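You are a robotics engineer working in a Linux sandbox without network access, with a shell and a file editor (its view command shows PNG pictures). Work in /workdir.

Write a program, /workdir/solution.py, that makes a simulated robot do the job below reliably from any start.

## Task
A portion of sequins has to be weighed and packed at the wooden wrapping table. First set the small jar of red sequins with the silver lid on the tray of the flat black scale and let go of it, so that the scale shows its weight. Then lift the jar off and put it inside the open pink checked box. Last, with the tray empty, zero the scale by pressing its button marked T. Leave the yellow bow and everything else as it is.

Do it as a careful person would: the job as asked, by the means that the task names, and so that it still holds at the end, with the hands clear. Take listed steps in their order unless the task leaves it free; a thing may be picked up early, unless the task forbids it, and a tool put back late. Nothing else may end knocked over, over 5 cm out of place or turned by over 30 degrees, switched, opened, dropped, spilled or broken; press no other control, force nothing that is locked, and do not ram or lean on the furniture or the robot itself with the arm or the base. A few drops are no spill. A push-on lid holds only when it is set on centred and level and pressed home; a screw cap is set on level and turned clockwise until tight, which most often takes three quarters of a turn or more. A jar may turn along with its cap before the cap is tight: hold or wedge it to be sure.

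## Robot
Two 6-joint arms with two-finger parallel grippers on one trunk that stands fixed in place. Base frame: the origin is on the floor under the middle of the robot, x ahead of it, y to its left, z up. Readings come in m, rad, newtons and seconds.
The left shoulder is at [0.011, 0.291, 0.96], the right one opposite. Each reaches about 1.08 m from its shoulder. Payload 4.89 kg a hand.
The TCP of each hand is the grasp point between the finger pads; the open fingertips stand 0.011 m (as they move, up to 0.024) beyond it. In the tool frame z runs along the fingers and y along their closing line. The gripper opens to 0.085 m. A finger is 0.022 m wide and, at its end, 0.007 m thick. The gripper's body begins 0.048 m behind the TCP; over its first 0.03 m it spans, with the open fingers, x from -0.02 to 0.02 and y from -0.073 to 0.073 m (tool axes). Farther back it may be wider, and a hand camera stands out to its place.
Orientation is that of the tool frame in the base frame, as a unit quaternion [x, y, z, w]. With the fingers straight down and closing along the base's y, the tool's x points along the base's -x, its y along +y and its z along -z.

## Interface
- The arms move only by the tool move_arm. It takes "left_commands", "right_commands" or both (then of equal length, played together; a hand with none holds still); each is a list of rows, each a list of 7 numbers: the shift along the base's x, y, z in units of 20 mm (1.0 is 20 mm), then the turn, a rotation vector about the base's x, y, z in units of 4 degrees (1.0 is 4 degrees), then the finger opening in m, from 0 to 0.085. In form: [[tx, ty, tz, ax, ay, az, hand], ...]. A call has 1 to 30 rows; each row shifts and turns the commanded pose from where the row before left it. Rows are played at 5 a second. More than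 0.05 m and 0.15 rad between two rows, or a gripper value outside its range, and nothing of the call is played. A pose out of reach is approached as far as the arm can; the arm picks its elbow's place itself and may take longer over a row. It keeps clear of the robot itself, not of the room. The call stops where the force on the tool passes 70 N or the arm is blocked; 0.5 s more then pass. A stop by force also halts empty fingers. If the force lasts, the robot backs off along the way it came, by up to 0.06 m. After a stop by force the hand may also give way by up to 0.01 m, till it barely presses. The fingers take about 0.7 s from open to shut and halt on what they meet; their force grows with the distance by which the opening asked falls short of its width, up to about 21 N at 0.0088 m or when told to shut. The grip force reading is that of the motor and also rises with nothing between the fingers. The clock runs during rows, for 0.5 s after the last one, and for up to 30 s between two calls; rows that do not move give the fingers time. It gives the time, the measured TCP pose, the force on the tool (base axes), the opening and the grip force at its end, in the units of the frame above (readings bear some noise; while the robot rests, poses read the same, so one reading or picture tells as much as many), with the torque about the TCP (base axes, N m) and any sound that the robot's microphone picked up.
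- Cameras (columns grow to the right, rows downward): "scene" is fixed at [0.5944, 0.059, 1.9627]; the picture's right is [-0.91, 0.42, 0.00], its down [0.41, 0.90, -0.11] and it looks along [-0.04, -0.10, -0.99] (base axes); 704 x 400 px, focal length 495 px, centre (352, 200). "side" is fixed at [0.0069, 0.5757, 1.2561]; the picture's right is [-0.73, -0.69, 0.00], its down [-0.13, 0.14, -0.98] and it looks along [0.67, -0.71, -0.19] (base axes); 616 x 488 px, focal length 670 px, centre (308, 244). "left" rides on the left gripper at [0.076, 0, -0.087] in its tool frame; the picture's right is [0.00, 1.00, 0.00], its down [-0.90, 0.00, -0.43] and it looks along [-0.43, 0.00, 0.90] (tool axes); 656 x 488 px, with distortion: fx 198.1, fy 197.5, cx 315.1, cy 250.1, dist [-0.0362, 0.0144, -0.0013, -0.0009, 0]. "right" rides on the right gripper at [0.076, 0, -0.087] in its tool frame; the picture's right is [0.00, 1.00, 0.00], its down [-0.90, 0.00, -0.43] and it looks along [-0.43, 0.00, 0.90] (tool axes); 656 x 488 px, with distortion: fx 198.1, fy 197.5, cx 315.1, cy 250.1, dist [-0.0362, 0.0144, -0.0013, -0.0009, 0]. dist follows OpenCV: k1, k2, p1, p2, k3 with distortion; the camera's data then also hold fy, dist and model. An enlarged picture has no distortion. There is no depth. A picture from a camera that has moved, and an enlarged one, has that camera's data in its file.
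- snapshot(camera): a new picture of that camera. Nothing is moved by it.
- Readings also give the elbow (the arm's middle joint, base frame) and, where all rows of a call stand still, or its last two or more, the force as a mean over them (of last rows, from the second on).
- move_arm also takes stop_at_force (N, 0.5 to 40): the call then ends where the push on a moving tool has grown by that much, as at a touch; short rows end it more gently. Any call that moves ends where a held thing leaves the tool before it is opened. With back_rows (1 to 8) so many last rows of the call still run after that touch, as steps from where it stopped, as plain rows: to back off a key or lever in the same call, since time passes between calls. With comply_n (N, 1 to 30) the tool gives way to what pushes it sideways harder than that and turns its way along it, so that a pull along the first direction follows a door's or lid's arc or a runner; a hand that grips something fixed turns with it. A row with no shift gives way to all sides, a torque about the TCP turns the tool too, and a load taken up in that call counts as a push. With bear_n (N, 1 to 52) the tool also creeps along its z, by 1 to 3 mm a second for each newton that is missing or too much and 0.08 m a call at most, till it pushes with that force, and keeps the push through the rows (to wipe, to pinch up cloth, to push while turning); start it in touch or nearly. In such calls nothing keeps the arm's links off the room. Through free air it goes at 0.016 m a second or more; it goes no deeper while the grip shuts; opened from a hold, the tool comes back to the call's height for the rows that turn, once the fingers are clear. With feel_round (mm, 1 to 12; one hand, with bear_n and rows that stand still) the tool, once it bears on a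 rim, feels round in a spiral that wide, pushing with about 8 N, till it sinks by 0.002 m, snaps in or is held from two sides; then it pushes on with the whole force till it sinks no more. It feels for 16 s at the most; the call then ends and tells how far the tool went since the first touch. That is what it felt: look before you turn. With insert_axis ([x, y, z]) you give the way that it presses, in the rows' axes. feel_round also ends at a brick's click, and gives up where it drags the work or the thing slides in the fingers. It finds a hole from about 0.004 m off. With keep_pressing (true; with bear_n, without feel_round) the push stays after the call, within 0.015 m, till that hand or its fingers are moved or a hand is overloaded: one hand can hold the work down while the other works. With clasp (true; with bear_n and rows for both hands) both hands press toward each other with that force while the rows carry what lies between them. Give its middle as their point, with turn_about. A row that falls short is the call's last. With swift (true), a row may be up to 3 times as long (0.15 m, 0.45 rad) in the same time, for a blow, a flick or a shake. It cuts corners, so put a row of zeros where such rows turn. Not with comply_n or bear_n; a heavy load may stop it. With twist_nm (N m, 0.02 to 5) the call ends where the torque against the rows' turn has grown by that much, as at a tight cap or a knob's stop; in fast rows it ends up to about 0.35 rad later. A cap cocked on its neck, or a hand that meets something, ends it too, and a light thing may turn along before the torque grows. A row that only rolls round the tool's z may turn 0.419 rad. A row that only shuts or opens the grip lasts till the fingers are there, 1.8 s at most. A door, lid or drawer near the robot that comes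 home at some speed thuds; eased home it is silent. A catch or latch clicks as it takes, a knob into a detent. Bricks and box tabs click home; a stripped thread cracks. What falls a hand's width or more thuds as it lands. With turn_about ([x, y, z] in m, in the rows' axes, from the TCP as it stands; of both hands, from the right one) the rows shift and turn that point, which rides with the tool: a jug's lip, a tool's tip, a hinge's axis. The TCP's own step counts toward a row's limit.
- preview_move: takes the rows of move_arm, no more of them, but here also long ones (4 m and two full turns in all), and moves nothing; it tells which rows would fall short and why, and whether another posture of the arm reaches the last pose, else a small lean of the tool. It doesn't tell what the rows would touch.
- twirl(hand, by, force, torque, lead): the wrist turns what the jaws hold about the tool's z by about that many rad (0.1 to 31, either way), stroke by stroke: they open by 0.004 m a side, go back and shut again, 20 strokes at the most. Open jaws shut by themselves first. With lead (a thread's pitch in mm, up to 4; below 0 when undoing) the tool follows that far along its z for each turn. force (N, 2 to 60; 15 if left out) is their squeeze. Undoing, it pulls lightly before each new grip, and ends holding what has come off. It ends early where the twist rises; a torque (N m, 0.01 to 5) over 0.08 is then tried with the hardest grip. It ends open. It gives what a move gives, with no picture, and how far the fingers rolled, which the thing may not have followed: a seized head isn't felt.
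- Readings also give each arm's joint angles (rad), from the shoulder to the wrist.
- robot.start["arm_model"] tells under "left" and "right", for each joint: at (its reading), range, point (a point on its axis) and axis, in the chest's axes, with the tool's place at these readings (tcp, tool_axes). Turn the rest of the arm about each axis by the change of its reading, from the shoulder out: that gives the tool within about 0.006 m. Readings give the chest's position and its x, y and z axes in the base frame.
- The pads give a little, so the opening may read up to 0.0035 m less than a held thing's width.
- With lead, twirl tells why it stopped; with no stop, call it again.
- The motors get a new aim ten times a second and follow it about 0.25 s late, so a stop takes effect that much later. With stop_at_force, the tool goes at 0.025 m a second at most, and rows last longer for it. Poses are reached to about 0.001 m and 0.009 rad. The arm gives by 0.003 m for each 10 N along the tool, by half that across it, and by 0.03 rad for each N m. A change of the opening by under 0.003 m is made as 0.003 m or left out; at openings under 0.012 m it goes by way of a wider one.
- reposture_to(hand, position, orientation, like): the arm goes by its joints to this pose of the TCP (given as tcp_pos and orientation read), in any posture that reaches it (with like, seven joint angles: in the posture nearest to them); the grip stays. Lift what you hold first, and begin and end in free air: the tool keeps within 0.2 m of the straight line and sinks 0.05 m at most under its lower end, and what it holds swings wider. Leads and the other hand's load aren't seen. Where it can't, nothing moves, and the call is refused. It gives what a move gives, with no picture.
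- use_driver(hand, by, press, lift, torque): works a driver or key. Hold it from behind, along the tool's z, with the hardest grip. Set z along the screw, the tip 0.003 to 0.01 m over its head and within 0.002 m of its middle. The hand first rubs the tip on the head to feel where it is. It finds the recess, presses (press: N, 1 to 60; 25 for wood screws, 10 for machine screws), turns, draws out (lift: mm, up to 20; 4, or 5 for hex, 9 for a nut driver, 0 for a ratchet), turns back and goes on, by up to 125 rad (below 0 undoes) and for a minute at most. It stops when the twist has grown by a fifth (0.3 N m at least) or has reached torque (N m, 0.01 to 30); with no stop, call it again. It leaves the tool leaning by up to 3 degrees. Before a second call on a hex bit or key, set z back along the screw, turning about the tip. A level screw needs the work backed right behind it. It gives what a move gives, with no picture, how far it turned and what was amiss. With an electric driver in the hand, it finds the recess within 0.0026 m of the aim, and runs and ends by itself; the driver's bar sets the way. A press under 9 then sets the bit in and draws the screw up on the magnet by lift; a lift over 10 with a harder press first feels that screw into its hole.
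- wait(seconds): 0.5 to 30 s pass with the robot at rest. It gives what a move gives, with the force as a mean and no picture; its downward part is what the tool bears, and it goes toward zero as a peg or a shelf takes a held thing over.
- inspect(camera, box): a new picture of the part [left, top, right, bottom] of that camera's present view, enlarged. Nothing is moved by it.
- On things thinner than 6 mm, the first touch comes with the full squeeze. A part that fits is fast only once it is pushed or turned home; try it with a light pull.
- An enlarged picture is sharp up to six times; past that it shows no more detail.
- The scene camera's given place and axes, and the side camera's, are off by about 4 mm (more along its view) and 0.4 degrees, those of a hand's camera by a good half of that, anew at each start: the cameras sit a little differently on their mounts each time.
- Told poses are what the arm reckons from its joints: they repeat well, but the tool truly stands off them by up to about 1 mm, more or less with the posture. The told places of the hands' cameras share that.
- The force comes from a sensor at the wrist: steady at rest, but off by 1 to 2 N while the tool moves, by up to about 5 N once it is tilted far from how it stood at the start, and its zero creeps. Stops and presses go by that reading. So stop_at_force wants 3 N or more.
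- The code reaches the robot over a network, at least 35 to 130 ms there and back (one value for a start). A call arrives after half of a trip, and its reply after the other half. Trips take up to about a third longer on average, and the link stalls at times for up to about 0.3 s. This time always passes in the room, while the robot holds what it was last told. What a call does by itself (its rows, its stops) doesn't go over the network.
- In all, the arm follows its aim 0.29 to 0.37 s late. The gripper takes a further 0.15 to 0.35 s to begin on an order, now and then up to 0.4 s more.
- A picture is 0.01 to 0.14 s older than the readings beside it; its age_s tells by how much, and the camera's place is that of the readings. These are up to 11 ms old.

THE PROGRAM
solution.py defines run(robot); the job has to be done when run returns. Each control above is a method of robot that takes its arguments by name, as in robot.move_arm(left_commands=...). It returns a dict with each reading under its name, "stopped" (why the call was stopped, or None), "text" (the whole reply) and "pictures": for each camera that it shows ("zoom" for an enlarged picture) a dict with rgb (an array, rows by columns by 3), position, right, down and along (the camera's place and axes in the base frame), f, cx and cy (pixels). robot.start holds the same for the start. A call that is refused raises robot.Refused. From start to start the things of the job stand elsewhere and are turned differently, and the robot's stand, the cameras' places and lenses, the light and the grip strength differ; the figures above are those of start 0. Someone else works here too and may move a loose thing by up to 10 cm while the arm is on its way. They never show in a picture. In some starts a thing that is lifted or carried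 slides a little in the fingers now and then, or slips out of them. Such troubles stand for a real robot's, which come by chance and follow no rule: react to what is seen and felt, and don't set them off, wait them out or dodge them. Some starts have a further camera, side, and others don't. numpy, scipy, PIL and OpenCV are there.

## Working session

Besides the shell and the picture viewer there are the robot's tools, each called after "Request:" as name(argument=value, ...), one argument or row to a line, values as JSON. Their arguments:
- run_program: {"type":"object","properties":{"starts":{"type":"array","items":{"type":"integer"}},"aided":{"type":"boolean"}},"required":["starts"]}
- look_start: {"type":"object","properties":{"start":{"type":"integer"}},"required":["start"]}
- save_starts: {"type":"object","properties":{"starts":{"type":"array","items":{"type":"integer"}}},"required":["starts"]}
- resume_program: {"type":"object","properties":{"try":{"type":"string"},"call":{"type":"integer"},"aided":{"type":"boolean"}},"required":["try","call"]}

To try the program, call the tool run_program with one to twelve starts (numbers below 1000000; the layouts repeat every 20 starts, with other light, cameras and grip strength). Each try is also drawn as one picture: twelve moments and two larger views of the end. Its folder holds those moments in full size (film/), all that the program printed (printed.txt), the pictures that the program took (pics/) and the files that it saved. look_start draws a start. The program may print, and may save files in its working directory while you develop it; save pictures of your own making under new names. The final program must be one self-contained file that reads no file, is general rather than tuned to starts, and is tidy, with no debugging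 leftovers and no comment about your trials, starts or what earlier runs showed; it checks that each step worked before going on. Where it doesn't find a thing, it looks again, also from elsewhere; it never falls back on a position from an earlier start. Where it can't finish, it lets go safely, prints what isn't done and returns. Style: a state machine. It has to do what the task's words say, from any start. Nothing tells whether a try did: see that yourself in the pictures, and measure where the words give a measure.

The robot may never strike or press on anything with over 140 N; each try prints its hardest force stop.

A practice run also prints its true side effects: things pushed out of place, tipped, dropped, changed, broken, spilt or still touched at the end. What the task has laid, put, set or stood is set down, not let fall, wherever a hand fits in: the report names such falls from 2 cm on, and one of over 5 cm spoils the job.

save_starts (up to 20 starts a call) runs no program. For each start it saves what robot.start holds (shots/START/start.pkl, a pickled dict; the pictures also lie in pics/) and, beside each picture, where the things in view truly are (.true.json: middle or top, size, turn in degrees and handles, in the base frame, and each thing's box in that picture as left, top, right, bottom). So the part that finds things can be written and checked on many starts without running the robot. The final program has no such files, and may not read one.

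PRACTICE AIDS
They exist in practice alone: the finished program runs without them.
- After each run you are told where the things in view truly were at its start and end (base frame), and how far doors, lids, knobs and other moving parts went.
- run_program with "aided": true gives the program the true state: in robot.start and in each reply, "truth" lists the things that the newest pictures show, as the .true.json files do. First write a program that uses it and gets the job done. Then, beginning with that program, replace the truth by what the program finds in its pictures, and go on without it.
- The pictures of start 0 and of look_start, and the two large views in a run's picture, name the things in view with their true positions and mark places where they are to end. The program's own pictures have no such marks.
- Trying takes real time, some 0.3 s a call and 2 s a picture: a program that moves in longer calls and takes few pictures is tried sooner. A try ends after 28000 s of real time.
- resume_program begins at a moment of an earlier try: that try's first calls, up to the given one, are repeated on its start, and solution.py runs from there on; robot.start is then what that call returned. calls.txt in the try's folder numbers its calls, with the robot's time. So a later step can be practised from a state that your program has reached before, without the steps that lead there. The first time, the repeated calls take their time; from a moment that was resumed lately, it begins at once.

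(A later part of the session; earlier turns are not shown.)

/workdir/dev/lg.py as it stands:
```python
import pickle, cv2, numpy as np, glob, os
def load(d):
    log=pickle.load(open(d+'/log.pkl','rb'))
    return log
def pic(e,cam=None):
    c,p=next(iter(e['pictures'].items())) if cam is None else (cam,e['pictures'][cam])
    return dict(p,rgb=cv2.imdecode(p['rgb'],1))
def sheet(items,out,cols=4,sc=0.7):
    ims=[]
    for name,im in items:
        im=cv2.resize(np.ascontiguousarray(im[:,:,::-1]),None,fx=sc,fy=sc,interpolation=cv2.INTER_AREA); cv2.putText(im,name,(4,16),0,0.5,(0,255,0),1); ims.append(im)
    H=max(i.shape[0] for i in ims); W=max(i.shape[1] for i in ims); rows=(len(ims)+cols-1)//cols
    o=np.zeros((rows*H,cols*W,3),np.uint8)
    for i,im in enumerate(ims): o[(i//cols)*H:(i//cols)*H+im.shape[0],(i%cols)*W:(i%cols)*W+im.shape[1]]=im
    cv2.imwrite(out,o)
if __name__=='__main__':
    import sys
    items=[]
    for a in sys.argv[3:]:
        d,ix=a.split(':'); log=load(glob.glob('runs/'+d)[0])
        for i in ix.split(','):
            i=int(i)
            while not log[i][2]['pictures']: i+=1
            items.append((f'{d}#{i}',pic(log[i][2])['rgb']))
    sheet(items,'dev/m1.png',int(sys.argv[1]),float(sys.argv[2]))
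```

View /workdir/dev/m1.png

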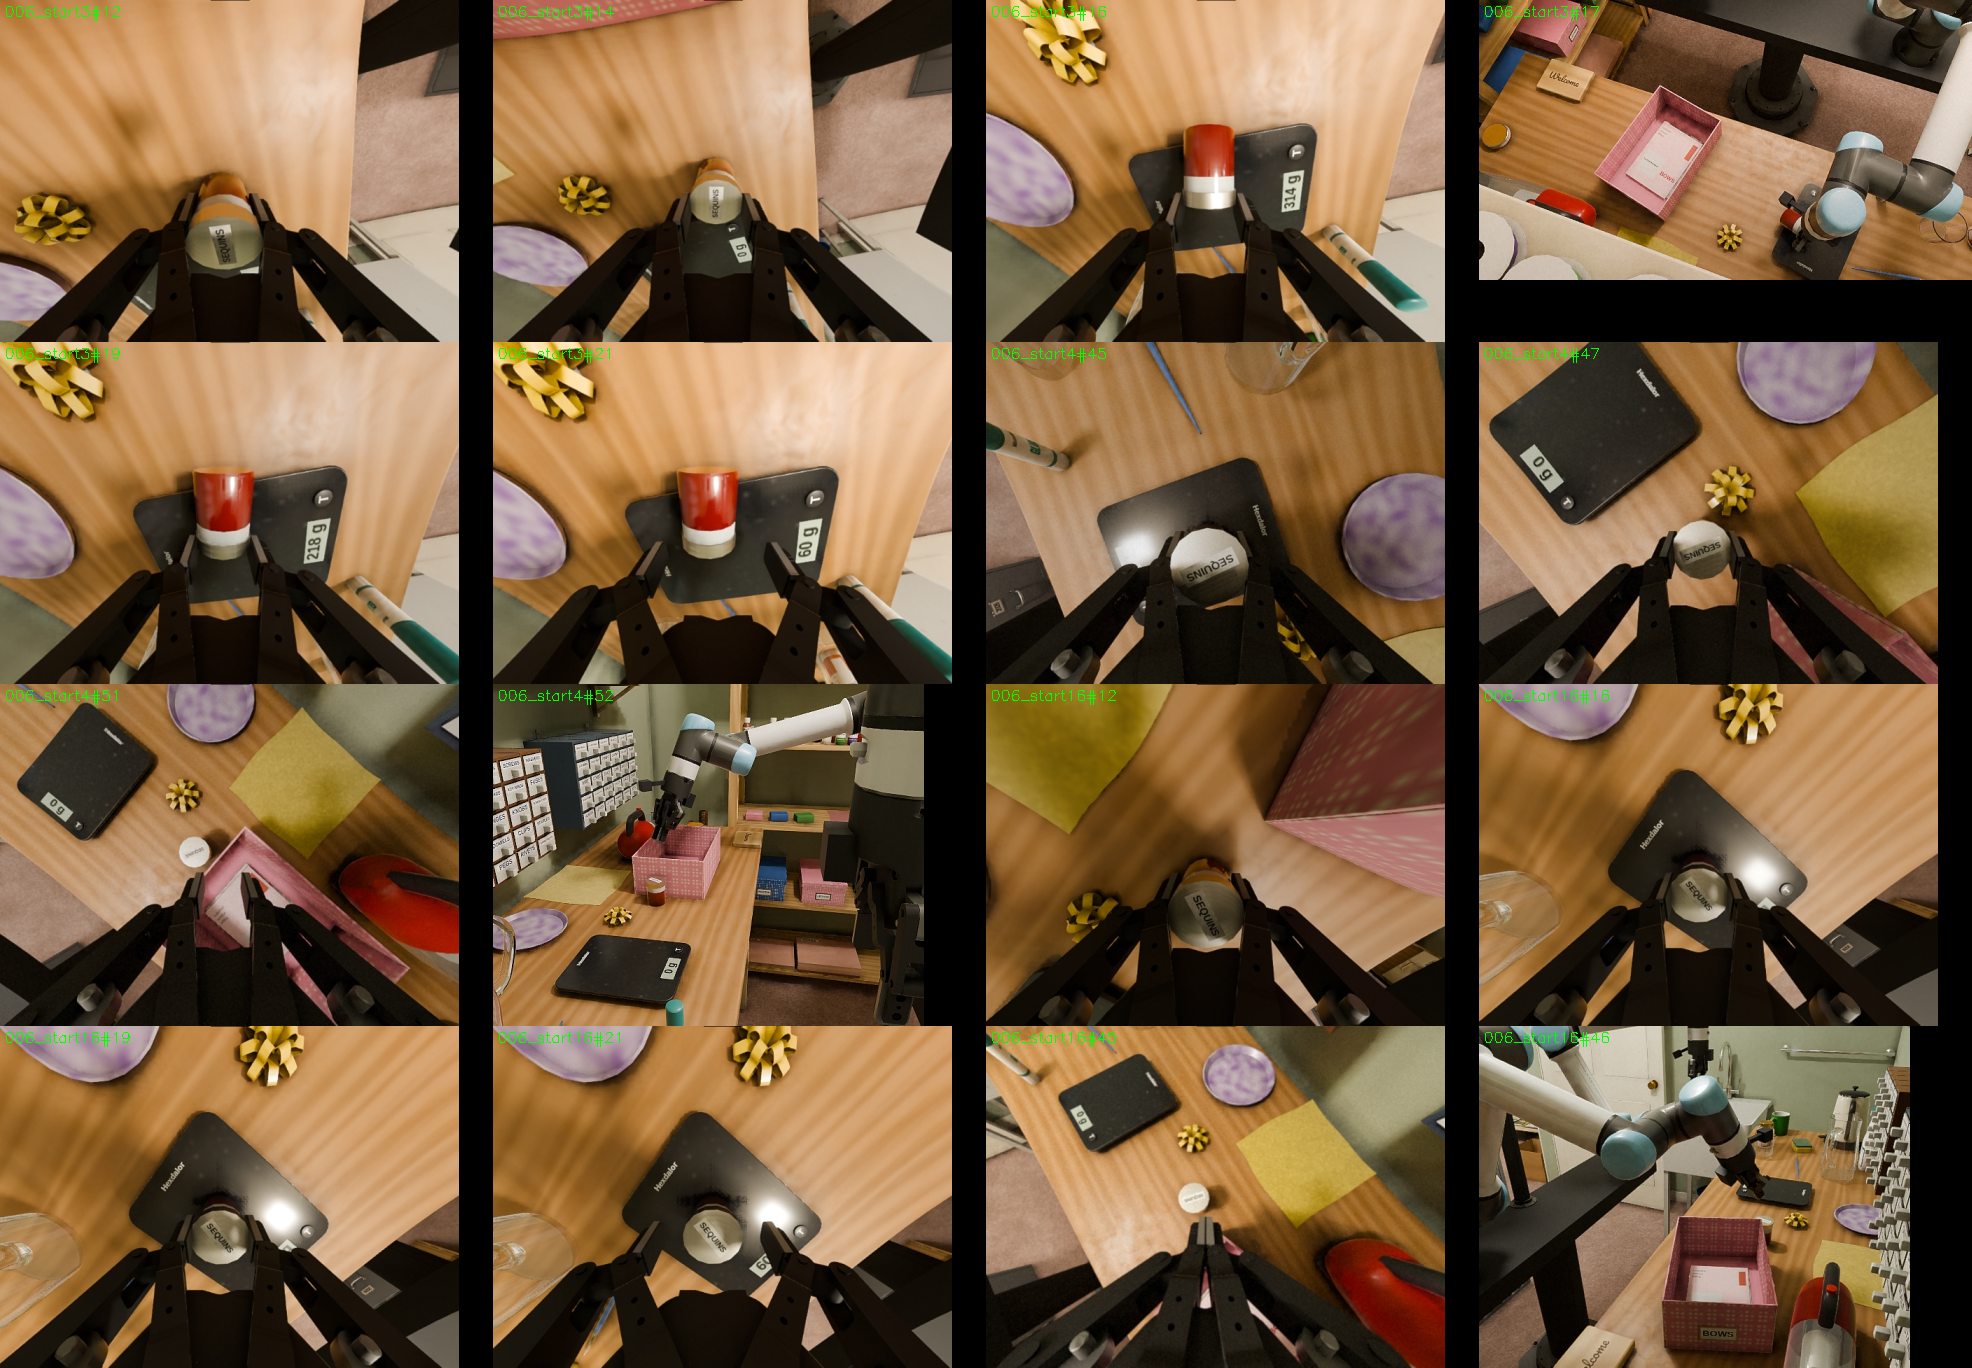

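```bash
cd /workdir; python3 dev/lg.py 4 0.7 006_start1:46,45,54,59,62,65 006_start2:45,53,58,61 006_start14:32,54,59,62 006_start3:53,58
```

```text
(no output)
```

View /workdir/dev/m1.png

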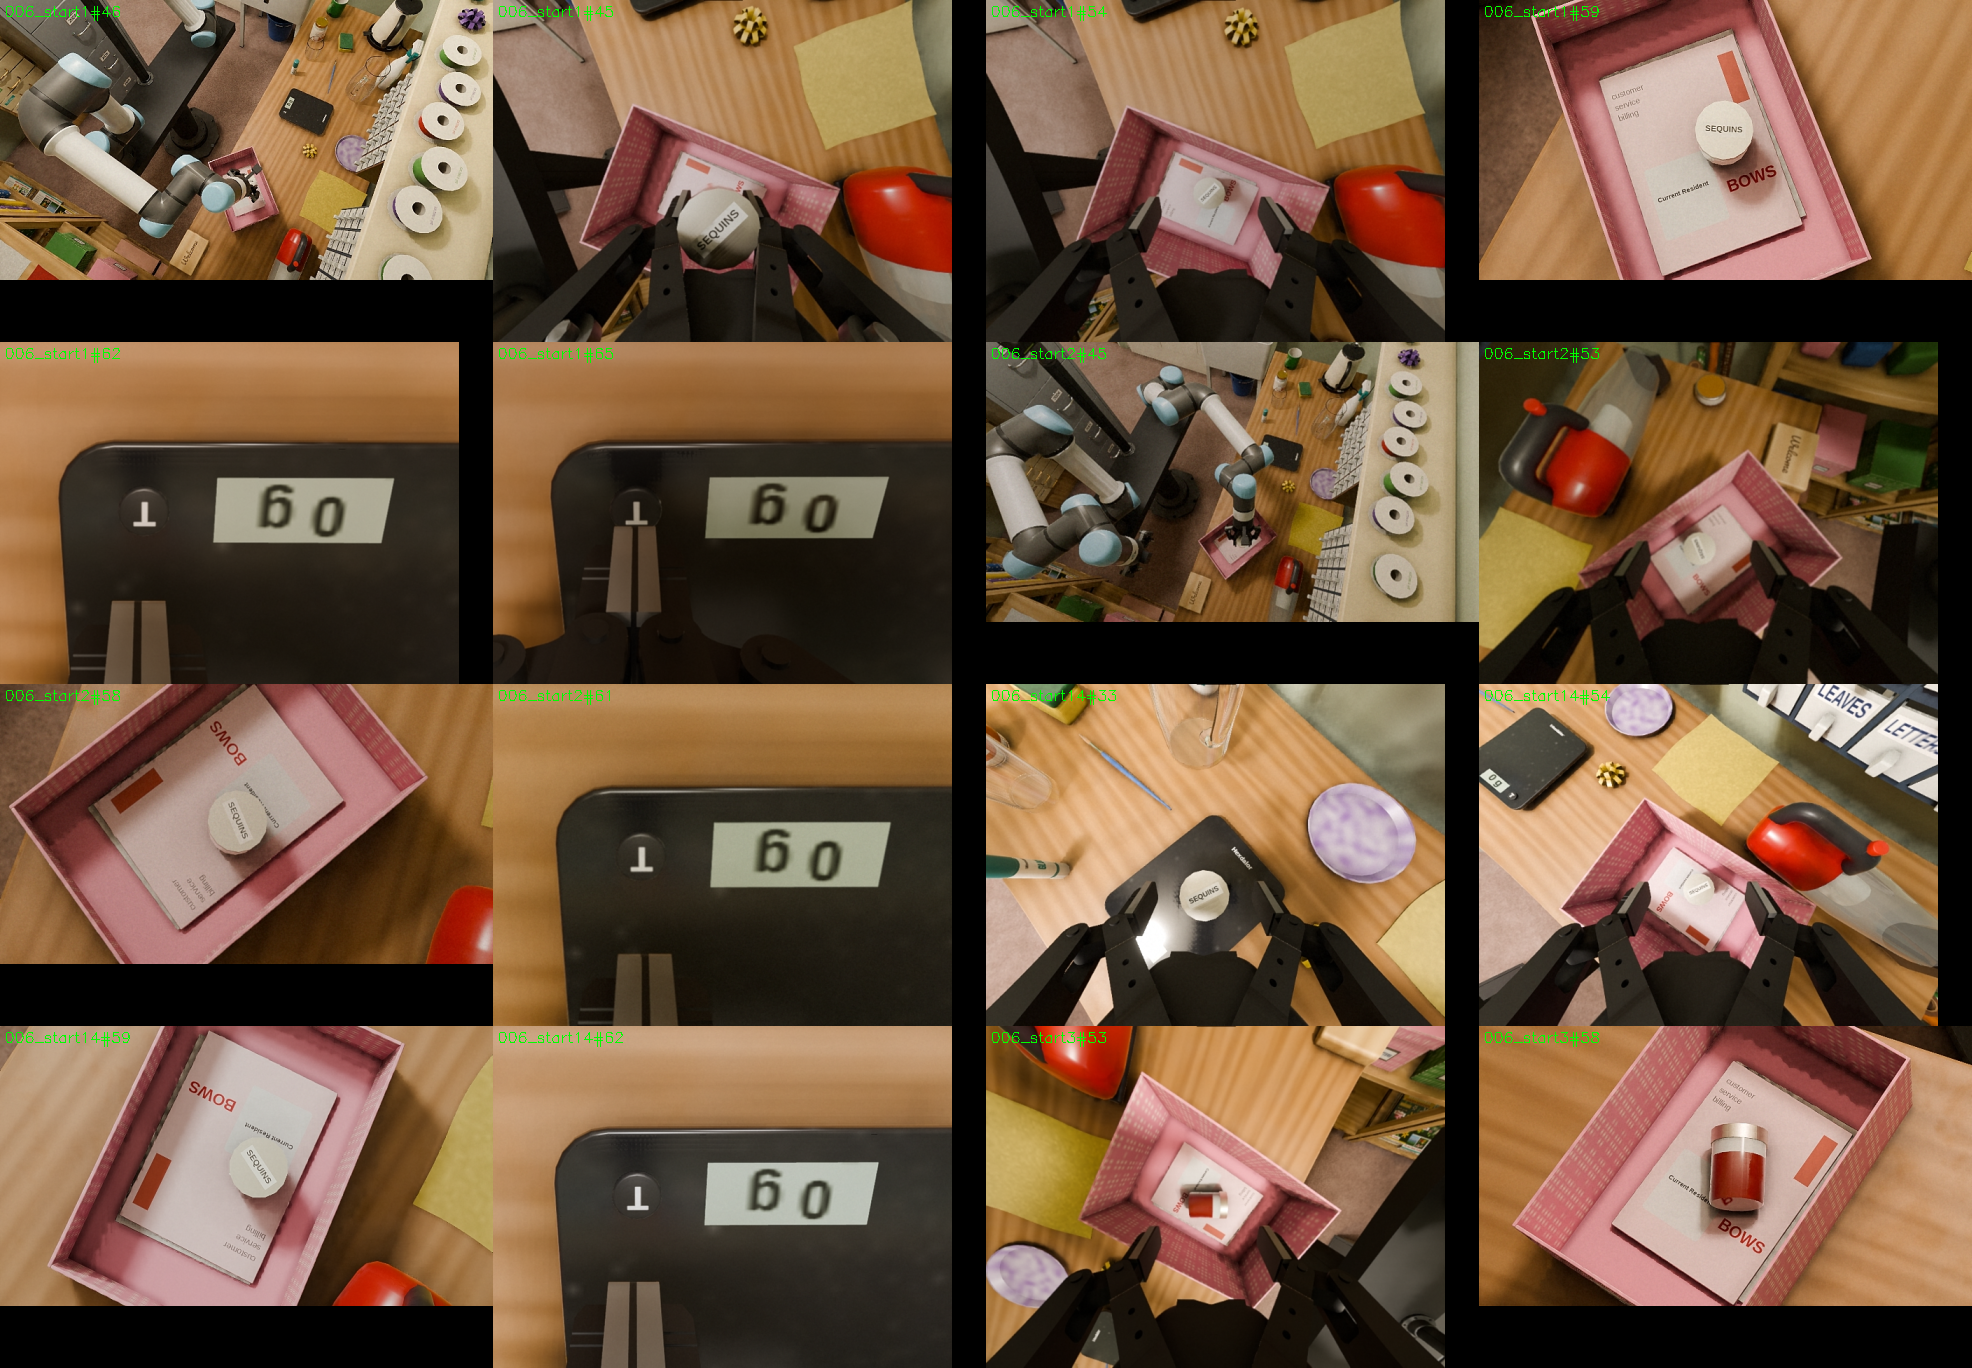

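```bash
cd /workdir && ls -la . dev runs && cat dev/aided.py
```

```text
.:
total 40
drwxr-xr-x  7 agent agent  4096 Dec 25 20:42 .
drwxr-xr-x 22 root  root   4096 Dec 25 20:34 ..
drwxr-xr-x  2 agent agent  4096 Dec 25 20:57 dev
drwxr-xr-x  2 agent agent  4096 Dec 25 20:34 pics
drwxr-xr-x 10 agent agent  4096 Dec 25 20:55 runs
drwxr-xr-x 62 agent agent  4096 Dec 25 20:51 shots
-rw-r--r--  1 agent agent 11094 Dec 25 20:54 solution.py
drwxr-xr-x  3 agent agent  4096 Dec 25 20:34 start0

dev:
total 7256
drwxr-xr-x 2 agent agent    4096 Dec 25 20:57 .
drwxr-xr-x 7 agent agent    4096 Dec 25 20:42 ..
-rw-r--r-- 1 agent agent    9364 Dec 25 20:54 aided.py
-rw-r--r-- 1 agent agent    2334 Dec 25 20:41 kin.py
-rw-r--r-- 1 agent agent    1153 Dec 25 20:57 lg.py
-rw-r--r-- 1 agent agent 3536529 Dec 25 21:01 m1.png
-rw-r--r-- 1 agent agent 3840762 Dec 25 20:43 m2.png
-rw-r--r-- 1 agent agent     625 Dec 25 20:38 mont.py
-rw-r--r-- 1 agent agent     870 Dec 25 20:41 ortho.py
-rw-r--r-- 1 agent agent     862 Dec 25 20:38 summ.py
-rw-r--r-- 1 agent agent     561 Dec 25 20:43 tile.py
-rw-r--r-- 1 agent agent    1730 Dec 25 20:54 wrap.py

runs:
total 40
drwxr-xr-x 10 agent agent 4096 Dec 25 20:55 .
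drwxr-xr-x  7 agent agent 4096 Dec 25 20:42 ..
drwxr-xr-x  4 agent agent 4096 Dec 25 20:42 002_start0
drwxr-xr-x  4 agent agent 4096 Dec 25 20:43 003_start0
drwxr-xr-x  4 agent agent 4096 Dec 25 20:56 006_start1
drwxr-xr-x  4 agent agent 4096 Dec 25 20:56 006_start14
drwxr-xr-x  4 agent agent 4096 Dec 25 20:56 006_start16
drwxr-xr-x  4 agent agent 4096 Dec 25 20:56 006_start2
drwxr-xr-x  4 agent agent 4096 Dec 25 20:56 006_start3
drwxr-xr-x  4 agent agent 4096 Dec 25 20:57 006_start4
import numpy as np, cv2
from scipy.spatial.transform import Rotation

TABLE=0.88; JAR_R=0.0245; JAR_H=0.064; DEPTH=0.027; OPEN=0.085
def turn(yaw):
    c,s=np.cos(yaw),np.sin(yaw); return np.array([[c,-s],[s,c]])
def axes(pose):
    cy,sy,ct,st=np.cos(pose[3]),np.sin(pose[3]),np.cos(pose[4]),np.sin(pose[4])
    return np.array([[-cy*ct,-sy,-cy*st],[-sy*ct,cy,-sy*st],[st,0,-ct]])
def hand_balls():
    b=[(0,s*y,z,r) for s in (-1,1) for y,z,r in ((0.047,0.003,0.012),(0.05,-0.015,0.013),(0.055,-0.035,0.016),(0.054,-0.06,0.024),(0.035,-0.085,0.03))]
    b+=[(0,0,z,r) for z,r in ((-0.075,0.032),(-0.11,0.044),(-0.15,0.046),(-0.19,0.046),(-0.242,0.07))]
    b+=[(0.082,0,-0.098,0.034),(0.05,0,-0.12,0.02)]
    return np.array(b)
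BALLS=hand_balls()
class Arm:
    def __init__(self,start,name):
        m=start['arm_model'][name]; self.name=name
        pt=np.array(m['point'])+start['chest position']; ax=np.array(m['axis'])
        across=lambda v:np.linalg.norm(np.cross(v,ax[1]))
        self.base=pt[0]; self.upper=across(pt[3]-pt[1]); self.fore=across(pt[4]-pt[3])
        self.offset=(pt[5]-pt[0])@ax[1]; self.wrist=abs((pt[6]-pt[5])@ax[5])
        self.length=np.linalg.norm(np.array(m['tcp'])+start['chest position']-pt[6])+abs((pt[6]-pt[5])@ax[6])
    def posture(self,pose):
        R=axes(pose); w=pose[:3]-self.length*R[:,2]; d=w-self.base; r=np.hypot(*d[:2])
        if r<0.28: return None
        heading=np.arctan2(d[1],d[0])-np.arcsin(self.offset/r)
        if abs(pose[3]-heading)>2.9: return None
        n=np.array([-np.sin(heading),np.cos(heading),0]); a=np.cross(R[:,2],n); a/=np.linalg.norm(a)
        w1=w-self.wrist*a-self.offset*n
        c=(np.sum((w1-self.base)**2)-self.upper**2-self.fore**2)/(2*self.upper*self.fore)
        if c>np.cos(0.3): return None
        return np.arccos(max(c,-1)),w1
def clearance(pose,cols):
    P=pose[:3]+BALLS[:,:3]@axes(pose).T
    d=P[:,None]-cols[None]; d[...,2]=np.maximum(d[...,2],0)
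    return (np.linalg.norm(d,axis=2)-BALLS[:,3:]).min()
def outline(c,yaw,size,z):
    a,b=size[0]/2,size[1]/2; k=np.array([[a,b],[-a,b],[-a,-b],[a,-b],[a,b]])
    P=np.vstack([np.linspace(k[i],k[i+1],25) for i in range(4)])@turn(yaw).T+c[:2]
    return np.c_[P,np.full(len(P),z)]
def up(pose,dz): return pose+[0,0,dz,0,0]
class Job:
    def __init__(s,robot):
        s.robot=robot; s.now=robot.start; s.arms={h:Arm(robot.start,h) for h in('left','right')}
        s.yaw={'left':0.,'right':0.}
    def pose(s,h):
        R=Rotation.from_quat(s.now[h+'_orientation']).as_matrix()
        yaw=np.arctan2(-R[0,1],R[1,1]); q=s.now[h+'_joint angles']
        g=(q[6]-q[0])*(1 if h=='left' else -1)
        yaw+=2*np.pi*np.round((g-yaw)/2/np.pi)
        return np.r_[s.now[h+'_tcp_pos'],yaw,np.arctan2(R[2,0],-R[2,2])]
    def move(s,h,path,op,step=0.04,hold=0,**kw):
        a=s.pose(h); R0=Rotation.from_quat(s.now[h+'_orientation']).as_matrix(); rows=[]
        for b in np.atleast_2d(path):
            n=int(max(1,np.ceil(np.linalg.norm(b[:3]-a[:3])/step),np.ceil(np.linalg.norm(b[3:]-a[3:])/0.125)))
            for p in np.linspace(a,b,n+1)[1:]:
                R=axes(p); rows.append([*map(float,(b-a)[:3]/n/0.02),*map(float,Rotation.from_matrix(R@R0.T).as_rotvec(degrees=True)/4),op]); R0=R
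            a=b
        rows+=[[0.]*6+[op]]*hold
        for i in range(0,len(rows),30):
            s.now=s.robot.move_arm(**{h+'_commands':rows[i:i+30]},**kw)
            if s.now['stopped']: return False
        return True
    def look(s,h=None):
        s.robot.snapshot(camera='scene') if h is None else s.robot.snapshot(camera=h)
        T=s.robot.truth
        s.jar=np.array(T['sequin jar']['centre']); s.tilt=T['sequin jar']['tilt']; s.box=np.r_[T['bow box']['centre'][:2],np.radians(T['bow box']['yaw'])]
        s.pan=np.array(T['postal scale pan']['top']); s.btn=np.array(T['postal scale tare button']['centre'])
        s.cols=np.vstack([outline(s.box,s.box[2],(0.19,0.28),0.99),outline([0.84,s.pan[1]-0.17],0,(0.06,0.06),0.915),outline([0.61,s.pan[1]+0.17],0,(0.03,0.03),0.98),outline([0.75,s.pan[1]],0,(0.22,0.17),0.9)])
    def best(s,h,pts,tilt,lift,yaw0):
        out=(np.inf,None)
        for p,extra in pts:
            for yaw in np.radians(np.arange(-220,221,10)):
                pose=np.r_[p,yaw,tilt]; a=s.arms[h].posture(up(pose,lift)); b=s.arms[h].posture(pose)
                if a is None or b is None: continue
                c=clearance(pose,s.cols)
                cost=extra+max(0,0.03-c)*150+max(0,0.6-a[0])*4+0.1*abs(yaw-yaw0)+max(0,0.008-c)*1000
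                if cost<out[0]: out=(cost,pose)
        return out
    def goals(s,where):
        z=JAR_H-DEPTH
        if where=='scale': return [(s.pan+[0,0,z],0)]
        return [(np.r_[s.box[:2]+turn(s.box[2])@[u,v],0.891+z],8*np.hypot(u,v)) for u in(-0.025,0,0.025) for v in(-0.045,0,0.045)]
    def plan(s,where,hands):
        out=(np.inf,)
        for h in hands:
            for tilt in np.radians([0,12,24,34]):
                c1,p1=s.best(h,[(s.jar+[0,0,JAR_H/2-DEPTH],0)],tilt,0.09,s.pose(h)[3])
                if p1 is None: continue
                c2,p2=s.best(h,s.goals(where),tilt,0.13 if where=='box' else 0.09,p1[3])
                c=c1+c2+tilt*1.2+(0 if h==s.active else 0.3)
                if c<out[0]: out=(c,h,p1,p2)
        print('plan',where,out[0],out[1],out[2].round(3),out[3].round(3),round(clearance(out[2],s.cols),3),round(clearance(out[3],s.cols),3))
        return out[1:]
    def park(s,h):
        p=s.pose(h); q=p.copy(); q[2]=max(p[2],1.05)
        s.move(h,[q,np.array([0.40,0.46 if h=='left' else -0.46,1.16,0,0])],OPEN,step=0.045)
    def carry(s,where):
        s.look(); h,g,d=s.plan(where,('left','right'))
        if h!=s.active: s.park(s.active)
        s.active=h
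        for i in range(4):
            j=s.jar.copy(); p=s.pose(h)
            way=[up(g,0.09)]
            if np.linalg.norm(p[:2]-g[:2])>0.02 or abs(p[3]-g[3])>0.2:
                a=p.copy(); a[2]=max(a[2],1.04); b=g.copy(); b[2]=max(1.04,g[2]+0.09); way=[a,b]+way
            s.move(h,way,OPEN); s.look(); s.look(h)
            if np.linalg.norm(j-s.jar)<0.004: break
            print('   ## jar moved',j,s.jar); _,g,d=s.plan(where,(h,))
        s.move(h,up(g,0.05),OPEN,step=0.02); s.look(h)
        s.move(h,g,OPEN,step=0.005,stop_at_force=6); s.look(h)
        if np.linalg.norm(j-s.jar)>0.004:
            print('   ## jar moved late',j,s.jar); s.move(h,up(g,0.09),OPEN); return False
        s.move(h,g,0.0,hold=1); s.look(h)
        def leg(p,step):
            ok=s.move(h,p,0.0,step=step); s.look(h)
            print('      in hand',(s.jar-s.pose(h)[:3]).round(4),s.tilt)
            if not ok or s.now[h+'_opening']<0.03:
                print(s.now['text'].split('\n')[-3:]); s.robot.snapshot(camera='side'); s.robot.wait(seconds=1); s.look(h); s.look()
                s.move(h,up(s.pose(h),0.0),OPEN,hold=2); s.move(h,up(s.pose(h),0.06),OPEN); s.look(h); s.park(h); s.look(); return False
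            return True
        z=max(g[2]+0.025,TABLE+0.045+JAR_H-DEPTH)
        a=g.copy(); a[2]=z
        if not leg(a,0.02): return False
        if where=='box':
            L=np.linspace(g,d,30); L[:,2]=z
            k=max([0]+[i for i in range(30) if all(clearance(x,s.cols[:100])>0.03 and np.linalg.norm(s.cols[:100,:2]-x[:2],axis=1).min()>0.06 for x in L[:i+1])])
            if not leg(L[k],0.03): return False
            z=0.99+0.025+JAR_H-DEPTH; a=L[k].copy(); a[2]=z
            if not leg(a,0.03): return False
        b=d.copy(); b[2]=z
        box=s.box.copy()
        if not leg(b,0.03): return False
        s.look()
        if where=='box' and np.linalg.norm(box-s.box)>0.005:
            d=s.best(h,s.goals(where),g[4],0.13,d[3])[1]; b=d.copy(); b[2]=z
            if not leg(b,0.03): return False
        if where=='box' and not leg(up(d,0.025),0.02): return False
        s.move(h,up(d,-0.01),0.0,step=0.004,stop_at_force=4); s.look(h)
        p=s.pose(h); s.move(h,p,OPEN,hold=1); s.look(h)
        s.move(h,up(p,0.09 if where=='scale' else 0.13),OPEN,step=0.02); s.look(h)
        s.now=s.robot.wait(seconds=1.5); s.look()
        return True
    def zoom(s,cam,P,half):
        pic=s.robot.start['pictures'][cam] if cam=='scene' else s.robot.snapshot(camera=cam)['pictures'][cam]
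        d=P-pic['position']; z=d@pic['along']; H,W=pic['rgb'].shape[:2]; half=min(half*pic['f']/z,H/2-1)
        u=np.clip(pic['cx']+pic['f']*(d@pic['right'])/z,half,W-half); v=np.clip(pic['cy']+pic['f']*(d@pic['down'])/z,half,H-half)
        s.robot.inspect(camera=cam,box=[int(u-half),int(v-half),int(u+half),int(v+half)])
    def run(s):
        s.active='left'; s.park('right'); s.look()
        for where in('scale','box'):
            for i in range(3):
                if s.carry(where): break
                if s.tilt>20: return
            if where=='scale': s.zoom('scene',s.btn+[0,0.055,0],0.07)
        s.park(s.active); s.look(); s.zoom('scene',s.jar,0.12)
        h='left'; b=np.r_[s.btn,0,0]
        s.move(h,up(b,0.1),0.0); s.zoom(h,s.btn+[0,0.03,0],0.06)
        s.move(h,up(b,0.05),0.0,step=0.02); s.zoom(h,s.btn+[0,0.03,0],0.06)
        s.move(h,up(b,0.012),0.0,step=0.003,stop_at_force=9)
        s.move(h,up(b,0.08),0.0,step=0.02); s.now=s.robot.wait(seconds=1); s.zoom(h,s.btn+[0,0.03,0],0.06)
        s.park(h); s.zoom('scene',s.btn+[0,0.055,0],0.07)
def run(robot): Job(robot).run()
```

```bash
cd /workdir && cat dev/wrap.py dev/lg.py dev/ortho.py dev/summ.py && ls shots/0 shots/0/pics && cat shots/0/pics/*scene*.true.json | head -80; nproc; free -g
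```

```text
# ---- development wrapper ----
import pickle as _pickle, traceback as _tb
_plain_run = run
class _Proxy:
    def __init__(self, robot):
        self._r = robot; self.start = robot.start; self.Refused = robot.Refused
        self.log = []; self.truth = {}; self._note('start', {}, robot.start)
    def _note(self, name, kw, r):
        e = {k: v for k, v in r.items() if k != 'pictures'}
        e['pictures'] = {c: dict(p, rgb=cv2.imencode('.png', p['rgb'])[1]) for c, p in r.get('pictures', {}).items()}
        for t in r.get('truth') or []:
            if t['name'] == 'envelope': continue
            old = self.truth.get(t['name'])
            self.truth[t['name']] = t
            if old and 'centre' in t and t['name'] != 'sequin jar' and np.linalg.norm(np.subtract(old['centre'], t['centre'])) > 0.004:
                print('   ## moved', t['name'], old['centre'], t['centre'], old.get('yaw'), t.get('yaw'))
        self.log.append((name, kw, e))
        if name in ('move_arm', 'wait'):
            h = 'right' if 'right_commands' in kw and 'left_commands' not in kw else 'left'
            j = self.truth.get('sequin jar', {})
            print('   #%d %s t=%.1f %s n=%d p=%s op=%s F=%s jar=%s/%s %s %s' % (len(self.log) - 1, name[:4], r['time'], h[0], len(kw.get(h + '_commands', [])), r[h + '_tcp_pos'], r[h + '_opening'], r[h + '_ft_force'], j.get('centre'), j.get('tilt'), r.get('heard', ''), (r['stopped'] or '')[:130]))
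    def __getattr__(self, name):
        def call(**kw):
            r = getattr(self._r, name)(**kw); self._note(name, kw, r); return r
        return call
def run(robot):
    p = _Proxy(robot)
    try:
        _plain_run(p)
    finally:
        _pickle.dump(p.log, open('log.pkl', 'wb'))
import pickle, cv2, numpy as np, glob, os
def load(d):
    log=pickle.load(open(d+'/log.pkl','rb'))
    return log
def pic(e,cam=None):
    c,p=next(iter(e['pictures'].items())) if cam is None else (cam,e['pictures'][cam])
    return dict(p,rgb=cv2.imdecode(p['rgb'],1))
def sheet(items,out,cols=4,sc=0.7):
    ims=[]
    for name,im in items:
        im=cv2.resize(np.ascontiguousarray(im[:,:,::-1]),None,fx=sc,fy=sc,interpolation=cv2.INTER_AREA); cv2.putText(im,name,(4,16),0,0.5,(0,255,0),1); ims.append(im)
    H=max(i.shape[0] for i in ims); W=max(i.shape[1] for i in ims); rows=(len(ims)+cols-1)//cols
    o=np.zeros((rows*H,cols*W,3),np.uint8)
    for i,im in enumerate(ims): o[(i//cols)*H:(i//cols)*H+im.shape[0],(i%cols)*W:(i%cols)*W+im.shape[1]]=im
    cv2.imwrite(out,o)
if __name__=='__main__':
    import sys
    items=[]
    for a in sys.argv[3:]:
        d,ix=a.split(':'); log=load(glob.glob('runs/'+d)[0])
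        for i in ix.split(','):
            i=int(i)
            while not log[i][2]['pictures']: i+=1
            items.append((f'{d}#{i}',pic(log[i][2])['rgb']))
    sheet(items,'dev/m1.png',int(sys.argv[1]),float(sys.argv[2]))
import numpy as np, cv2, pickle, sys
def project(pic,P):
    d=np.asarray(P,float)-pic['position']
    x,y,z=d@pic['right'],d@pic['down'],d@pic['along']
    z=np.where(z>1e-3,z,np.nan)
    x,y=x/z,y/z
    if 'dist' in pic:
        k1,k2,p1,p2,k3=pic['dist']; r2=x*x+y*y
        k=1+r2*(k1+r2*(k2+r2*k3))
        x,y=x*k+2*p1*x*y+p2*(r2+2*x*x),y*k+p1*(r2+2*y*y)+2*p2*x*y
    return np.stack([pic['cx']+pic['f']*x,pic['cy']+pic.get('fy',pic['f'])*y],-1)
def ortho(pic,z,x0,x1,y0,y1,res):
    X,Y=np.meshgrid(np.arange(x0,x1,res),np.arange(y0,y1,res),indexing='ij')
    uv=np.nan_to_num(project(pic,np.stack([X,Y,np.full_like(X,z)],-1)),nan=-9).astype(np.float32)
    return cv2.remap(pic['rgb'],uv[...,0],uv[...,1],cv2.INTER_LINEAR)
def ray(pic,u,v):
    d=pic['along']+pic['right']*(u-pic['cx'])/pic['f']+pic['down']*(v-pic['cy'])/pic['f']
    return d/np.linalg.norm(d)
import pickle, json, glob, sys, os, numpy as np
def truth(n):
    out={}
    for f in sorted(glob.glob(f'shots/{n}/pics/*.true.json')):
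        for t in json.load(open(f))['things']:
            k=t['name']
            if k=='envelope': k+=str(t['centre'][2])
            out.setdefault(k,t)
    return out
if __name__=='__main__':
  for n in sorted(int(x) for x in os.listdir('shots')):
    s=pickle.load(open(f'shots/{n}/start.pkl','rb'))
    t=truth(n)
    print(n, list(s['pictures']), 'L',s['left_tcp_pos'],s['left_orientation'],'R',s['right_tcp_pos'],s['right_orientation'], 'chest',s['chest position'])
    for c in s['pictures']:
        p=s['pictures'][c]
        print('    ',c,p['position'],p['along'],p['f'],p['rgb'].shape)
    for k,v in t.items():
        print('   ',k,{a:b for a,b in v.items() if a in('centre','top','size','yaw','foot_top_z')})
shots/0:
pics
start.pkl

shots/0/pics:
000_left.json
000_left.png
000_left.true.json
000_right.json
000_right.png
000_right.true.json
000_scene.json
000_scene.png
000_scene.true.json
000_side.json
000_side.png
000_side.true.json
{"time_s": 0.0, "things": [{"name": "sequin jar", "centre": [0.556, -0.107, 0.912], "size": [0.049, 0.047, 0.064], "yaw": 125.0, "tilt": 0, "foot_top_z": [0.88, 0.944], "box": [320, 162, 343, 188]}, {"name": "postal scale pan", "top": [0.768, 0.17, 0.898], "size": [0.146, 0.14], "yaw": -90.0}, {"name": "bow box", "centre": [0.725, -0.213, 0.935], "size": [0.19, 0.28, 0.11], "yaw": -3.0, "tilt": 0, "foot_top_z": [0.88, 0.99], "box": [162, 76, 305, 241]}, {"name": "postal scale tare button", "centre": [0.664, 0.115, 0.899], "handles": [[0.664, 0.115, 0.901]], "moves": "slides", "axis": [0.0, 0.0, -1.0], "now": -0.0, "shut_open": [0.0, 0.002], "box": [324, 289, 333, 297]}, {"name": "envelope", "centre": [0.725, -0.216, 0.889], "size": [0.13, 0.18, 0.004], "yaw": -5.0, "tilt": 0, "foot_top_z": [0.887, 0.891], "box": [200, 117, 283, 213]},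 {"name": "envelope", "centre": [0.729, -0.212, 0.885], "size": [0.13, 0.18, 0.004], "yaw": -3.0, "tilt": 0, "foot_top_z": [0.883, 0.887], "box": [199, 139, 283, 216]}]}2
               total        used        free      shared  buff/cache   available
Mem:               3           0           3           0           0           3
Swap:              0           0           0
```

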